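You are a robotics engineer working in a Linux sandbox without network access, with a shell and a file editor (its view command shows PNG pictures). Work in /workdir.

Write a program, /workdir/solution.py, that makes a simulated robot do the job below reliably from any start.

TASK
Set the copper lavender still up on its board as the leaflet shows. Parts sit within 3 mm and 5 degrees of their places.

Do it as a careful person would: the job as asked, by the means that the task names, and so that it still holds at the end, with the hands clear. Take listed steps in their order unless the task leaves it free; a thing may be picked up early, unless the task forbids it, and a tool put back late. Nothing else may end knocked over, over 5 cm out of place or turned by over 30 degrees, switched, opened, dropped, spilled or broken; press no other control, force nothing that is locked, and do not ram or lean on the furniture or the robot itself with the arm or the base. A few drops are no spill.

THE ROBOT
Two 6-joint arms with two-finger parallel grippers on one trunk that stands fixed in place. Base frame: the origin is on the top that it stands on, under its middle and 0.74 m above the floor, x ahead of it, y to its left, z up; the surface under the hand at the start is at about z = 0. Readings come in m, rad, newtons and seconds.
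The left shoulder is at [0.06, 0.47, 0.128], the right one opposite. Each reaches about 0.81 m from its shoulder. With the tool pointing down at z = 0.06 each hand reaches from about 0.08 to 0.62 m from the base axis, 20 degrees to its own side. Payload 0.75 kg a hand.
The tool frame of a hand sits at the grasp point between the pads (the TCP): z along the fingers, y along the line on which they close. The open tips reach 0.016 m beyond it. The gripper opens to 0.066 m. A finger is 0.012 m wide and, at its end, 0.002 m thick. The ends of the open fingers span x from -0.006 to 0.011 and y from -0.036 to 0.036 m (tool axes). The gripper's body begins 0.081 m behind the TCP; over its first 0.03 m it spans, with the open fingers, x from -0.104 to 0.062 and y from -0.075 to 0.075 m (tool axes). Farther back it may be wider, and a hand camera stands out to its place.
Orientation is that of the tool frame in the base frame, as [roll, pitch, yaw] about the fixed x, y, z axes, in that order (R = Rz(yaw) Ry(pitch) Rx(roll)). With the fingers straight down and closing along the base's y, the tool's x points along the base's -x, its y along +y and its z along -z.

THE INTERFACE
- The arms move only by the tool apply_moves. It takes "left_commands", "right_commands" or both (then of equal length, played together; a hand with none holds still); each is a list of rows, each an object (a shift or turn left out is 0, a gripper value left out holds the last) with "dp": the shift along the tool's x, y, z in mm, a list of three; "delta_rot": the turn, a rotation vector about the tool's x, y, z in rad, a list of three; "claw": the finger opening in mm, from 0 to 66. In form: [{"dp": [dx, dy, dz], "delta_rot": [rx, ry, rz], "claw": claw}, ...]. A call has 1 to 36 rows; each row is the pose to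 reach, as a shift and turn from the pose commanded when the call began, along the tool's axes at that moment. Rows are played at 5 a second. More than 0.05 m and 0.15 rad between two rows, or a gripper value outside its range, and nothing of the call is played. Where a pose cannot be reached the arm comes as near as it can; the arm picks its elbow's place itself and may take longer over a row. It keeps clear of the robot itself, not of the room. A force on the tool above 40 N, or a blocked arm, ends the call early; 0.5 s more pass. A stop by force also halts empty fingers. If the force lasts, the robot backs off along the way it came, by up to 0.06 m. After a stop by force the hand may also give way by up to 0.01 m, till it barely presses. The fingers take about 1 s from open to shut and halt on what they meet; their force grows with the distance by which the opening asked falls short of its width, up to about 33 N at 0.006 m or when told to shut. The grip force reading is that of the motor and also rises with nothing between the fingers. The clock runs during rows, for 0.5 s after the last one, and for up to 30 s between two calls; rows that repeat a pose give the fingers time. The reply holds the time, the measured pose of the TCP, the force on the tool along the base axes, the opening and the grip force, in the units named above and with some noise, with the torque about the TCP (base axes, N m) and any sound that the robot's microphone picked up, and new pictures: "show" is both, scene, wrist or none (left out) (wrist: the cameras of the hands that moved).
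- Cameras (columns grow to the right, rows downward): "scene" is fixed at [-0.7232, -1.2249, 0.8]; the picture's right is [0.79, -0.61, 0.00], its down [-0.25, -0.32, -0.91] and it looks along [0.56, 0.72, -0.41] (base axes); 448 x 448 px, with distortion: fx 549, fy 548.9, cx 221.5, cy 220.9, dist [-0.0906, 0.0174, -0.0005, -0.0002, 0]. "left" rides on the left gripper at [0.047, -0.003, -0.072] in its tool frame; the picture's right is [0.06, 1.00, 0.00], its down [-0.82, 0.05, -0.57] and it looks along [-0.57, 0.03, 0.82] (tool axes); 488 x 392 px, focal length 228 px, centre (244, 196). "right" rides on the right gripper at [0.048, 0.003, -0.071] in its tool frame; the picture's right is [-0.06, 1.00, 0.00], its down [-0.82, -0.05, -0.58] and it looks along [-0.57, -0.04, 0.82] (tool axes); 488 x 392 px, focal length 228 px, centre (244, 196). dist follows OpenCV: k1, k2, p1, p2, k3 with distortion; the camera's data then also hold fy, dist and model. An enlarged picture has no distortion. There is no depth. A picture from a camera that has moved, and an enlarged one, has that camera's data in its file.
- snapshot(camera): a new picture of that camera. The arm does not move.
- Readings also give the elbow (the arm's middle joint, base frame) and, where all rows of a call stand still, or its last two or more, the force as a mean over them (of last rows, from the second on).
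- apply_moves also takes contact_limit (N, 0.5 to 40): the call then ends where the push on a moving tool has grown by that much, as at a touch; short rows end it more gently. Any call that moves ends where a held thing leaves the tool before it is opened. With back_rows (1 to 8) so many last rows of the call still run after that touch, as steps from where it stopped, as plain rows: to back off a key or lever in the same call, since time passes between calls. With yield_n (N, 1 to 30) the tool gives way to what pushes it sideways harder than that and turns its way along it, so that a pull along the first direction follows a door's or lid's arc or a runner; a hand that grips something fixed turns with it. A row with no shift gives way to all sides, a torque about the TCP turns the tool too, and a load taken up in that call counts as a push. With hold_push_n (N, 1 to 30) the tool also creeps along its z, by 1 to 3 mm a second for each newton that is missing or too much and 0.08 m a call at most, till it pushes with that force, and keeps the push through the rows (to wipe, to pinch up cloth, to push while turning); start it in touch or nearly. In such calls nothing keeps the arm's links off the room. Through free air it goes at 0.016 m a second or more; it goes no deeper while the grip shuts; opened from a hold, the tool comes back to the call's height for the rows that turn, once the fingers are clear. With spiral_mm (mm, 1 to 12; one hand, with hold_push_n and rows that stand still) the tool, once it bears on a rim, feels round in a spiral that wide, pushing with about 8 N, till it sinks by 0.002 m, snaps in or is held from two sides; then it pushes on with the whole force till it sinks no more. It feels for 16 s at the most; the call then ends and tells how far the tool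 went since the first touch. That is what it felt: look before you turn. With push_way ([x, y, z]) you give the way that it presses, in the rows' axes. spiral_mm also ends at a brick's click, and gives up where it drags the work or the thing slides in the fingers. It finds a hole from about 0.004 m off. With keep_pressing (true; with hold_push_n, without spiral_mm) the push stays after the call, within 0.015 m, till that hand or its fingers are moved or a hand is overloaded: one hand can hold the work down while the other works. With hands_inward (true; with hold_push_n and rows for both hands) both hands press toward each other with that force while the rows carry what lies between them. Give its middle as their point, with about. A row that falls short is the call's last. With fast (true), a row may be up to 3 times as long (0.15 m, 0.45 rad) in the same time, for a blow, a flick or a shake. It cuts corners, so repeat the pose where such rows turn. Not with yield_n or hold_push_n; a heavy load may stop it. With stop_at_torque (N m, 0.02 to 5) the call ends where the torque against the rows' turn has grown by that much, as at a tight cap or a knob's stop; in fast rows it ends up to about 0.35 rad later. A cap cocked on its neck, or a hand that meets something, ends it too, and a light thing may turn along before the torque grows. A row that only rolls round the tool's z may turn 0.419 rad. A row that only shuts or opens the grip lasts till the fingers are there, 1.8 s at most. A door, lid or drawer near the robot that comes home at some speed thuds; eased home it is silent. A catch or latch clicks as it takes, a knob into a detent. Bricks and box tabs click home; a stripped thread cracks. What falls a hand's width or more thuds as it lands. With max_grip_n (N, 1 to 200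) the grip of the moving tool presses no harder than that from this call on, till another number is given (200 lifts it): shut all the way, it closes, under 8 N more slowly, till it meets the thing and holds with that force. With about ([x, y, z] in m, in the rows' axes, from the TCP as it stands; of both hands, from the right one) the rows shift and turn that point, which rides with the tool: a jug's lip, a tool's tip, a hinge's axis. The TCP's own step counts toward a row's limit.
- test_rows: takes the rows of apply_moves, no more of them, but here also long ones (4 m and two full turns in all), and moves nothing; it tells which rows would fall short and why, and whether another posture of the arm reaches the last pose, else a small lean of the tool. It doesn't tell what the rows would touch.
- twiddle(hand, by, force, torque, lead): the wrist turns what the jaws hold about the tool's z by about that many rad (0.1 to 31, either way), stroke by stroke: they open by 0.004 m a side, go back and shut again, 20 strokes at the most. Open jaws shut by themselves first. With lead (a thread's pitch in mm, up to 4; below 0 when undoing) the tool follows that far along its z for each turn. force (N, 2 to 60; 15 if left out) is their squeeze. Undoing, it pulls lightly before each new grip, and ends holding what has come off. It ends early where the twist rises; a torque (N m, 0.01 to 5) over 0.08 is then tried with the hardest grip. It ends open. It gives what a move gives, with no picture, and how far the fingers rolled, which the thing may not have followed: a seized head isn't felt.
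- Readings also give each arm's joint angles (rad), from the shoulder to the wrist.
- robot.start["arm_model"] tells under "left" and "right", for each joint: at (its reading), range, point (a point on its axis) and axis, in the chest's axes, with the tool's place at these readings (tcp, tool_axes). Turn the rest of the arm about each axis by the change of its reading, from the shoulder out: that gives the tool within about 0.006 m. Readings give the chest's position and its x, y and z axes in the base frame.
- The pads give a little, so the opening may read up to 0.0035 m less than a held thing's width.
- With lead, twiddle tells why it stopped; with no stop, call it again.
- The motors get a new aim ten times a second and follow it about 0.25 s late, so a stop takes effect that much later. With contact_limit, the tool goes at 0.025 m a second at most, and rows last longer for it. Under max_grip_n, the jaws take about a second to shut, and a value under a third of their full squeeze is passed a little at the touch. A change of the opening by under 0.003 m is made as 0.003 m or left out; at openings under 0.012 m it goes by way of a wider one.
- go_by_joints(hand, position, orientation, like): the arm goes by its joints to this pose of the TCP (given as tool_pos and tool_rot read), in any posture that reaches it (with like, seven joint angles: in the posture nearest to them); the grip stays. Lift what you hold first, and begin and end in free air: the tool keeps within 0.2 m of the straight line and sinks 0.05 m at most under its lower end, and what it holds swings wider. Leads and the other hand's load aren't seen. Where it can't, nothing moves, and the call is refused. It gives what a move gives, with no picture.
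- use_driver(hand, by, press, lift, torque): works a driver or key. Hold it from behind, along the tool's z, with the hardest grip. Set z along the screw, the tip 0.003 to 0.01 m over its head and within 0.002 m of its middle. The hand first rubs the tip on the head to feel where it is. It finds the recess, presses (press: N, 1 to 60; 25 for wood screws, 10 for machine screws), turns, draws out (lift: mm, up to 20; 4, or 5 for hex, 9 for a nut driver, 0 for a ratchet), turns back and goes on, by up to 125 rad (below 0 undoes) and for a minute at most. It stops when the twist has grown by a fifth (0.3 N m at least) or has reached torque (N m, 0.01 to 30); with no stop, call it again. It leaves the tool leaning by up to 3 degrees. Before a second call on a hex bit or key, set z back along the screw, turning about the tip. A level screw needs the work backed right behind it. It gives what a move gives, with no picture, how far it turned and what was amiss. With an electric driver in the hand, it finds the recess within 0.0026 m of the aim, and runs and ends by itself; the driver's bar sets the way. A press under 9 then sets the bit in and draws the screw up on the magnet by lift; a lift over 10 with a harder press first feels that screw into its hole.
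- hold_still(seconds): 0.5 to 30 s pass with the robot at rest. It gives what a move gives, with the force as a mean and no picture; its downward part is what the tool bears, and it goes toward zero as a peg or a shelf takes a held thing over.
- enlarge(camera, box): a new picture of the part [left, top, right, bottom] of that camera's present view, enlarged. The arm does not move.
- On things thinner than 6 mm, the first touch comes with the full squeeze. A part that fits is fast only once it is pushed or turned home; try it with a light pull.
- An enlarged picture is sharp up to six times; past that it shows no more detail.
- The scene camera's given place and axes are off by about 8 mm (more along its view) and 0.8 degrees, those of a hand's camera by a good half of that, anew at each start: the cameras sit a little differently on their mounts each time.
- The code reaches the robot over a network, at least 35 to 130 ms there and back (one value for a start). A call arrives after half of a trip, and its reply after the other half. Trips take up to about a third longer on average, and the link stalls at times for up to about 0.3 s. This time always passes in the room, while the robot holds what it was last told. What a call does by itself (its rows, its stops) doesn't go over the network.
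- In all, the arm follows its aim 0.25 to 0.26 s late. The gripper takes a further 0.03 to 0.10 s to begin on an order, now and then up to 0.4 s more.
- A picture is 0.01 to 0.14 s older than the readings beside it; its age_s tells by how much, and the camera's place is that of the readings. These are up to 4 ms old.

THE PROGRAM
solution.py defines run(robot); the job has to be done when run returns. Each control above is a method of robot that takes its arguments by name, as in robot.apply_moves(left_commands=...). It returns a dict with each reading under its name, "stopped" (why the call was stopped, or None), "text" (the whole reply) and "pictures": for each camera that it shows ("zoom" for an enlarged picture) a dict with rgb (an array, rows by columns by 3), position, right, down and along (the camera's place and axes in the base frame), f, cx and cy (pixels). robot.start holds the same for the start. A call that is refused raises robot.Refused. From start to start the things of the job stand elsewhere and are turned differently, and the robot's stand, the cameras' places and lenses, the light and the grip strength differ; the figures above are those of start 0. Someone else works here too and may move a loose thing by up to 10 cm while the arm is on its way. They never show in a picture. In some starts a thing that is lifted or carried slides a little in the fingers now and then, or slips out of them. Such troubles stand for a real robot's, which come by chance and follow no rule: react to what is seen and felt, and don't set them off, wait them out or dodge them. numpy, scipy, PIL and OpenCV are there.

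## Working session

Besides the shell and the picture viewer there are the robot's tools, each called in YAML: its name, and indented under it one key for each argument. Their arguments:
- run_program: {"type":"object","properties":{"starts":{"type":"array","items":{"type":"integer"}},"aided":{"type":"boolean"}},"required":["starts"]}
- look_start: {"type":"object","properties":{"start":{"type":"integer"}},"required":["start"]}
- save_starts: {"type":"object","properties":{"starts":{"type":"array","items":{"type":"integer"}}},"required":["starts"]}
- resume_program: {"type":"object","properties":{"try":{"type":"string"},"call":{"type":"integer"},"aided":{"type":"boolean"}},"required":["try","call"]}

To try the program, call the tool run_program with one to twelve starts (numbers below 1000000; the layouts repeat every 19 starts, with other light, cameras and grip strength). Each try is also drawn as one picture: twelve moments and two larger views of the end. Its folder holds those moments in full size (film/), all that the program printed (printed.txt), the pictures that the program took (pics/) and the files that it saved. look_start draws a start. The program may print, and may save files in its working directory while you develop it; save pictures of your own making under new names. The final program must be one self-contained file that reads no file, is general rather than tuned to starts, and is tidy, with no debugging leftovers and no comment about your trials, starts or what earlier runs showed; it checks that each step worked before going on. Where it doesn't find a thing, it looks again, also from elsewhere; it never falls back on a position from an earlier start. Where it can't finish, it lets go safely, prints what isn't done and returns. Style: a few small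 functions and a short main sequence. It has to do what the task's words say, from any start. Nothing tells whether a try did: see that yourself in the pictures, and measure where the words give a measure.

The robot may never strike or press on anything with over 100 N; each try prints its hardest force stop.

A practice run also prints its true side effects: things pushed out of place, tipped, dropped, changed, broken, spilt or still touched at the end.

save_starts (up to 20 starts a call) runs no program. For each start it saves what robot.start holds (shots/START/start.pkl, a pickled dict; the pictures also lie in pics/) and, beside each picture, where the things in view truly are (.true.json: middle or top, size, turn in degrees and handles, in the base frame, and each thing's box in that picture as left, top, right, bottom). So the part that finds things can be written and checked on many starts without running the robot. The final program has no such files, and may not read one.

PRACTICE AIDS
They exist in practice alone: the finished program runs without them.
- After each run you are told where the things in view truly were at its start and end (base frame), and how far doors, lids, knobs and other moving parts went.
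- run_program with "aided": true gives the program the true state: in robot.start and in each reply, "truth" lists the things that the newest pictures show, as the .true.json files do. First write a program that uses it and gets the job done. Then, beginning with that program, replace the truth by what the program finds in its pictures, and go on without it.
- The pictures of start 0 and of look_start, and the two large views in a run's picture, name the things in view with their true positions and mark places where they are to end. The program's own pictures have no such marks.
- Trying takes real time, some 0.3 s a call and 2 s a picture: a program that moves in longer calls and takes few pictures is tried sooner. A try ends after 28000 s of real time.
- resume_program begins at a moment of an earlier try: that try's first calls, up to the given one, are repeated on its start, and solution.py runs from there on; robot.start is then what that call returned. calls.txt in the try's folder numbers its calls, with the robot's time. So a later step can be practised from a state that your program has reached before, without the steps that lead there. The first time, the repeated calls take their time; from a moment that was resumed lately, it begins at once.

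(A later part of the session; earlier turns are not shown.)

View /workdir/view/b.png

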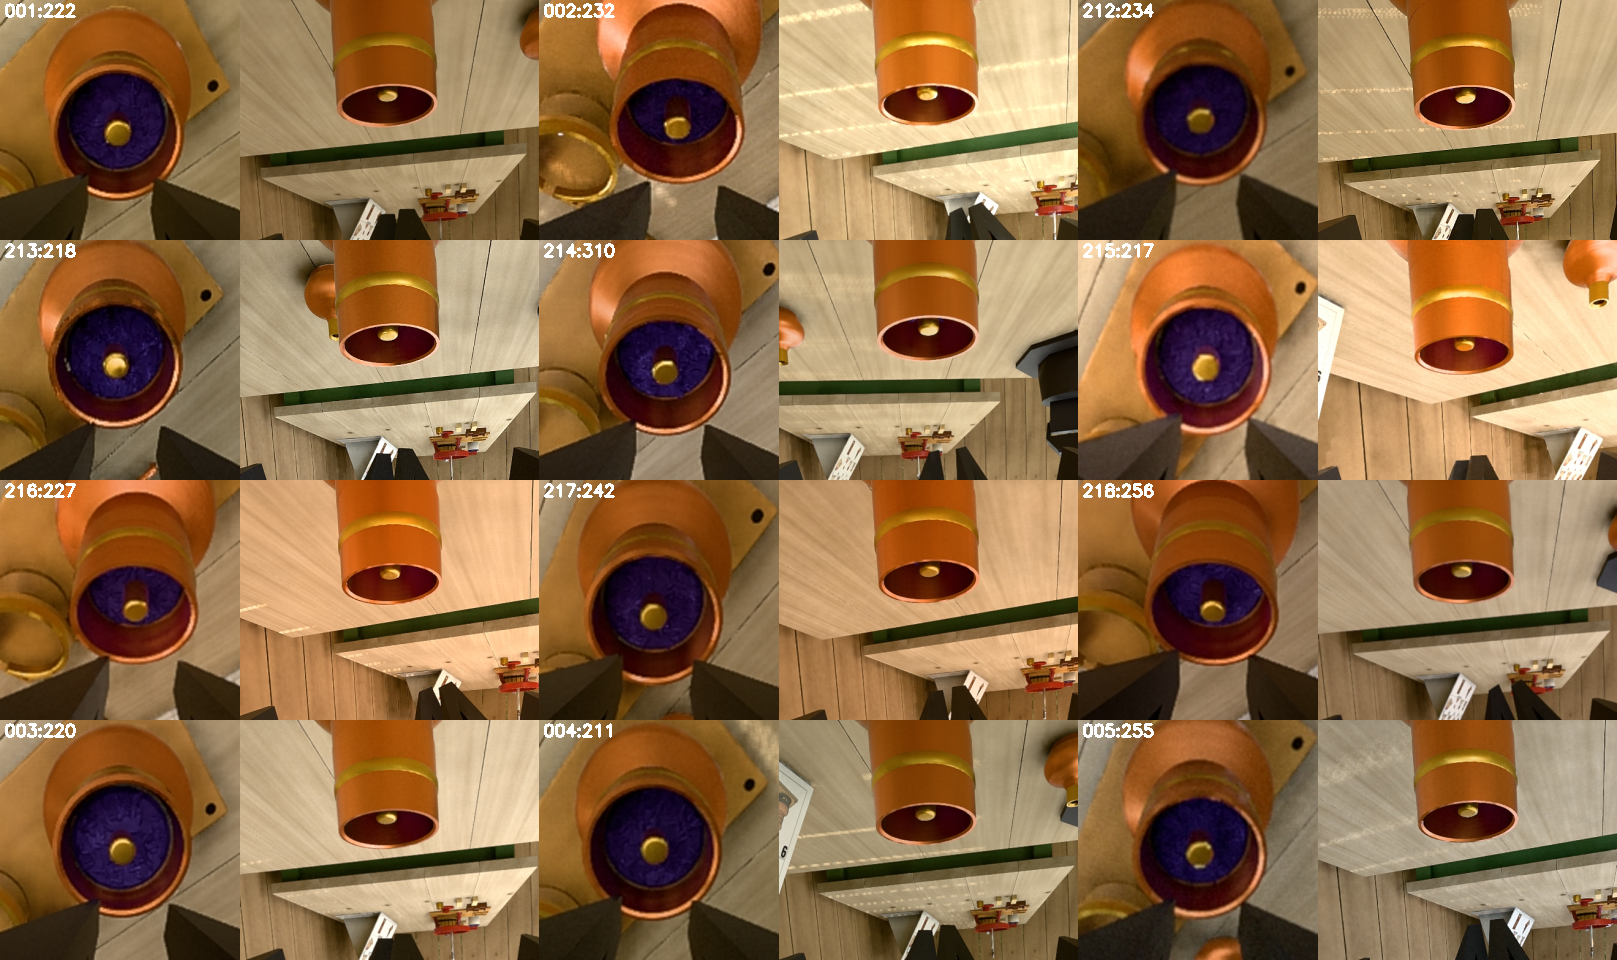

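View /workdir/view/a.png

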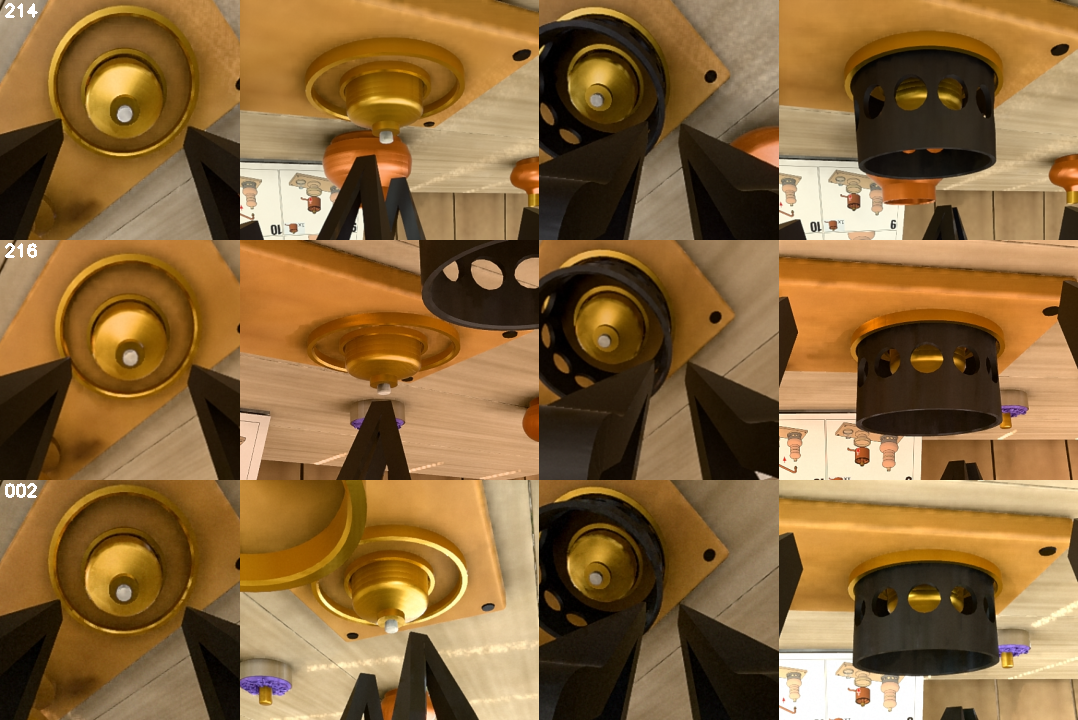

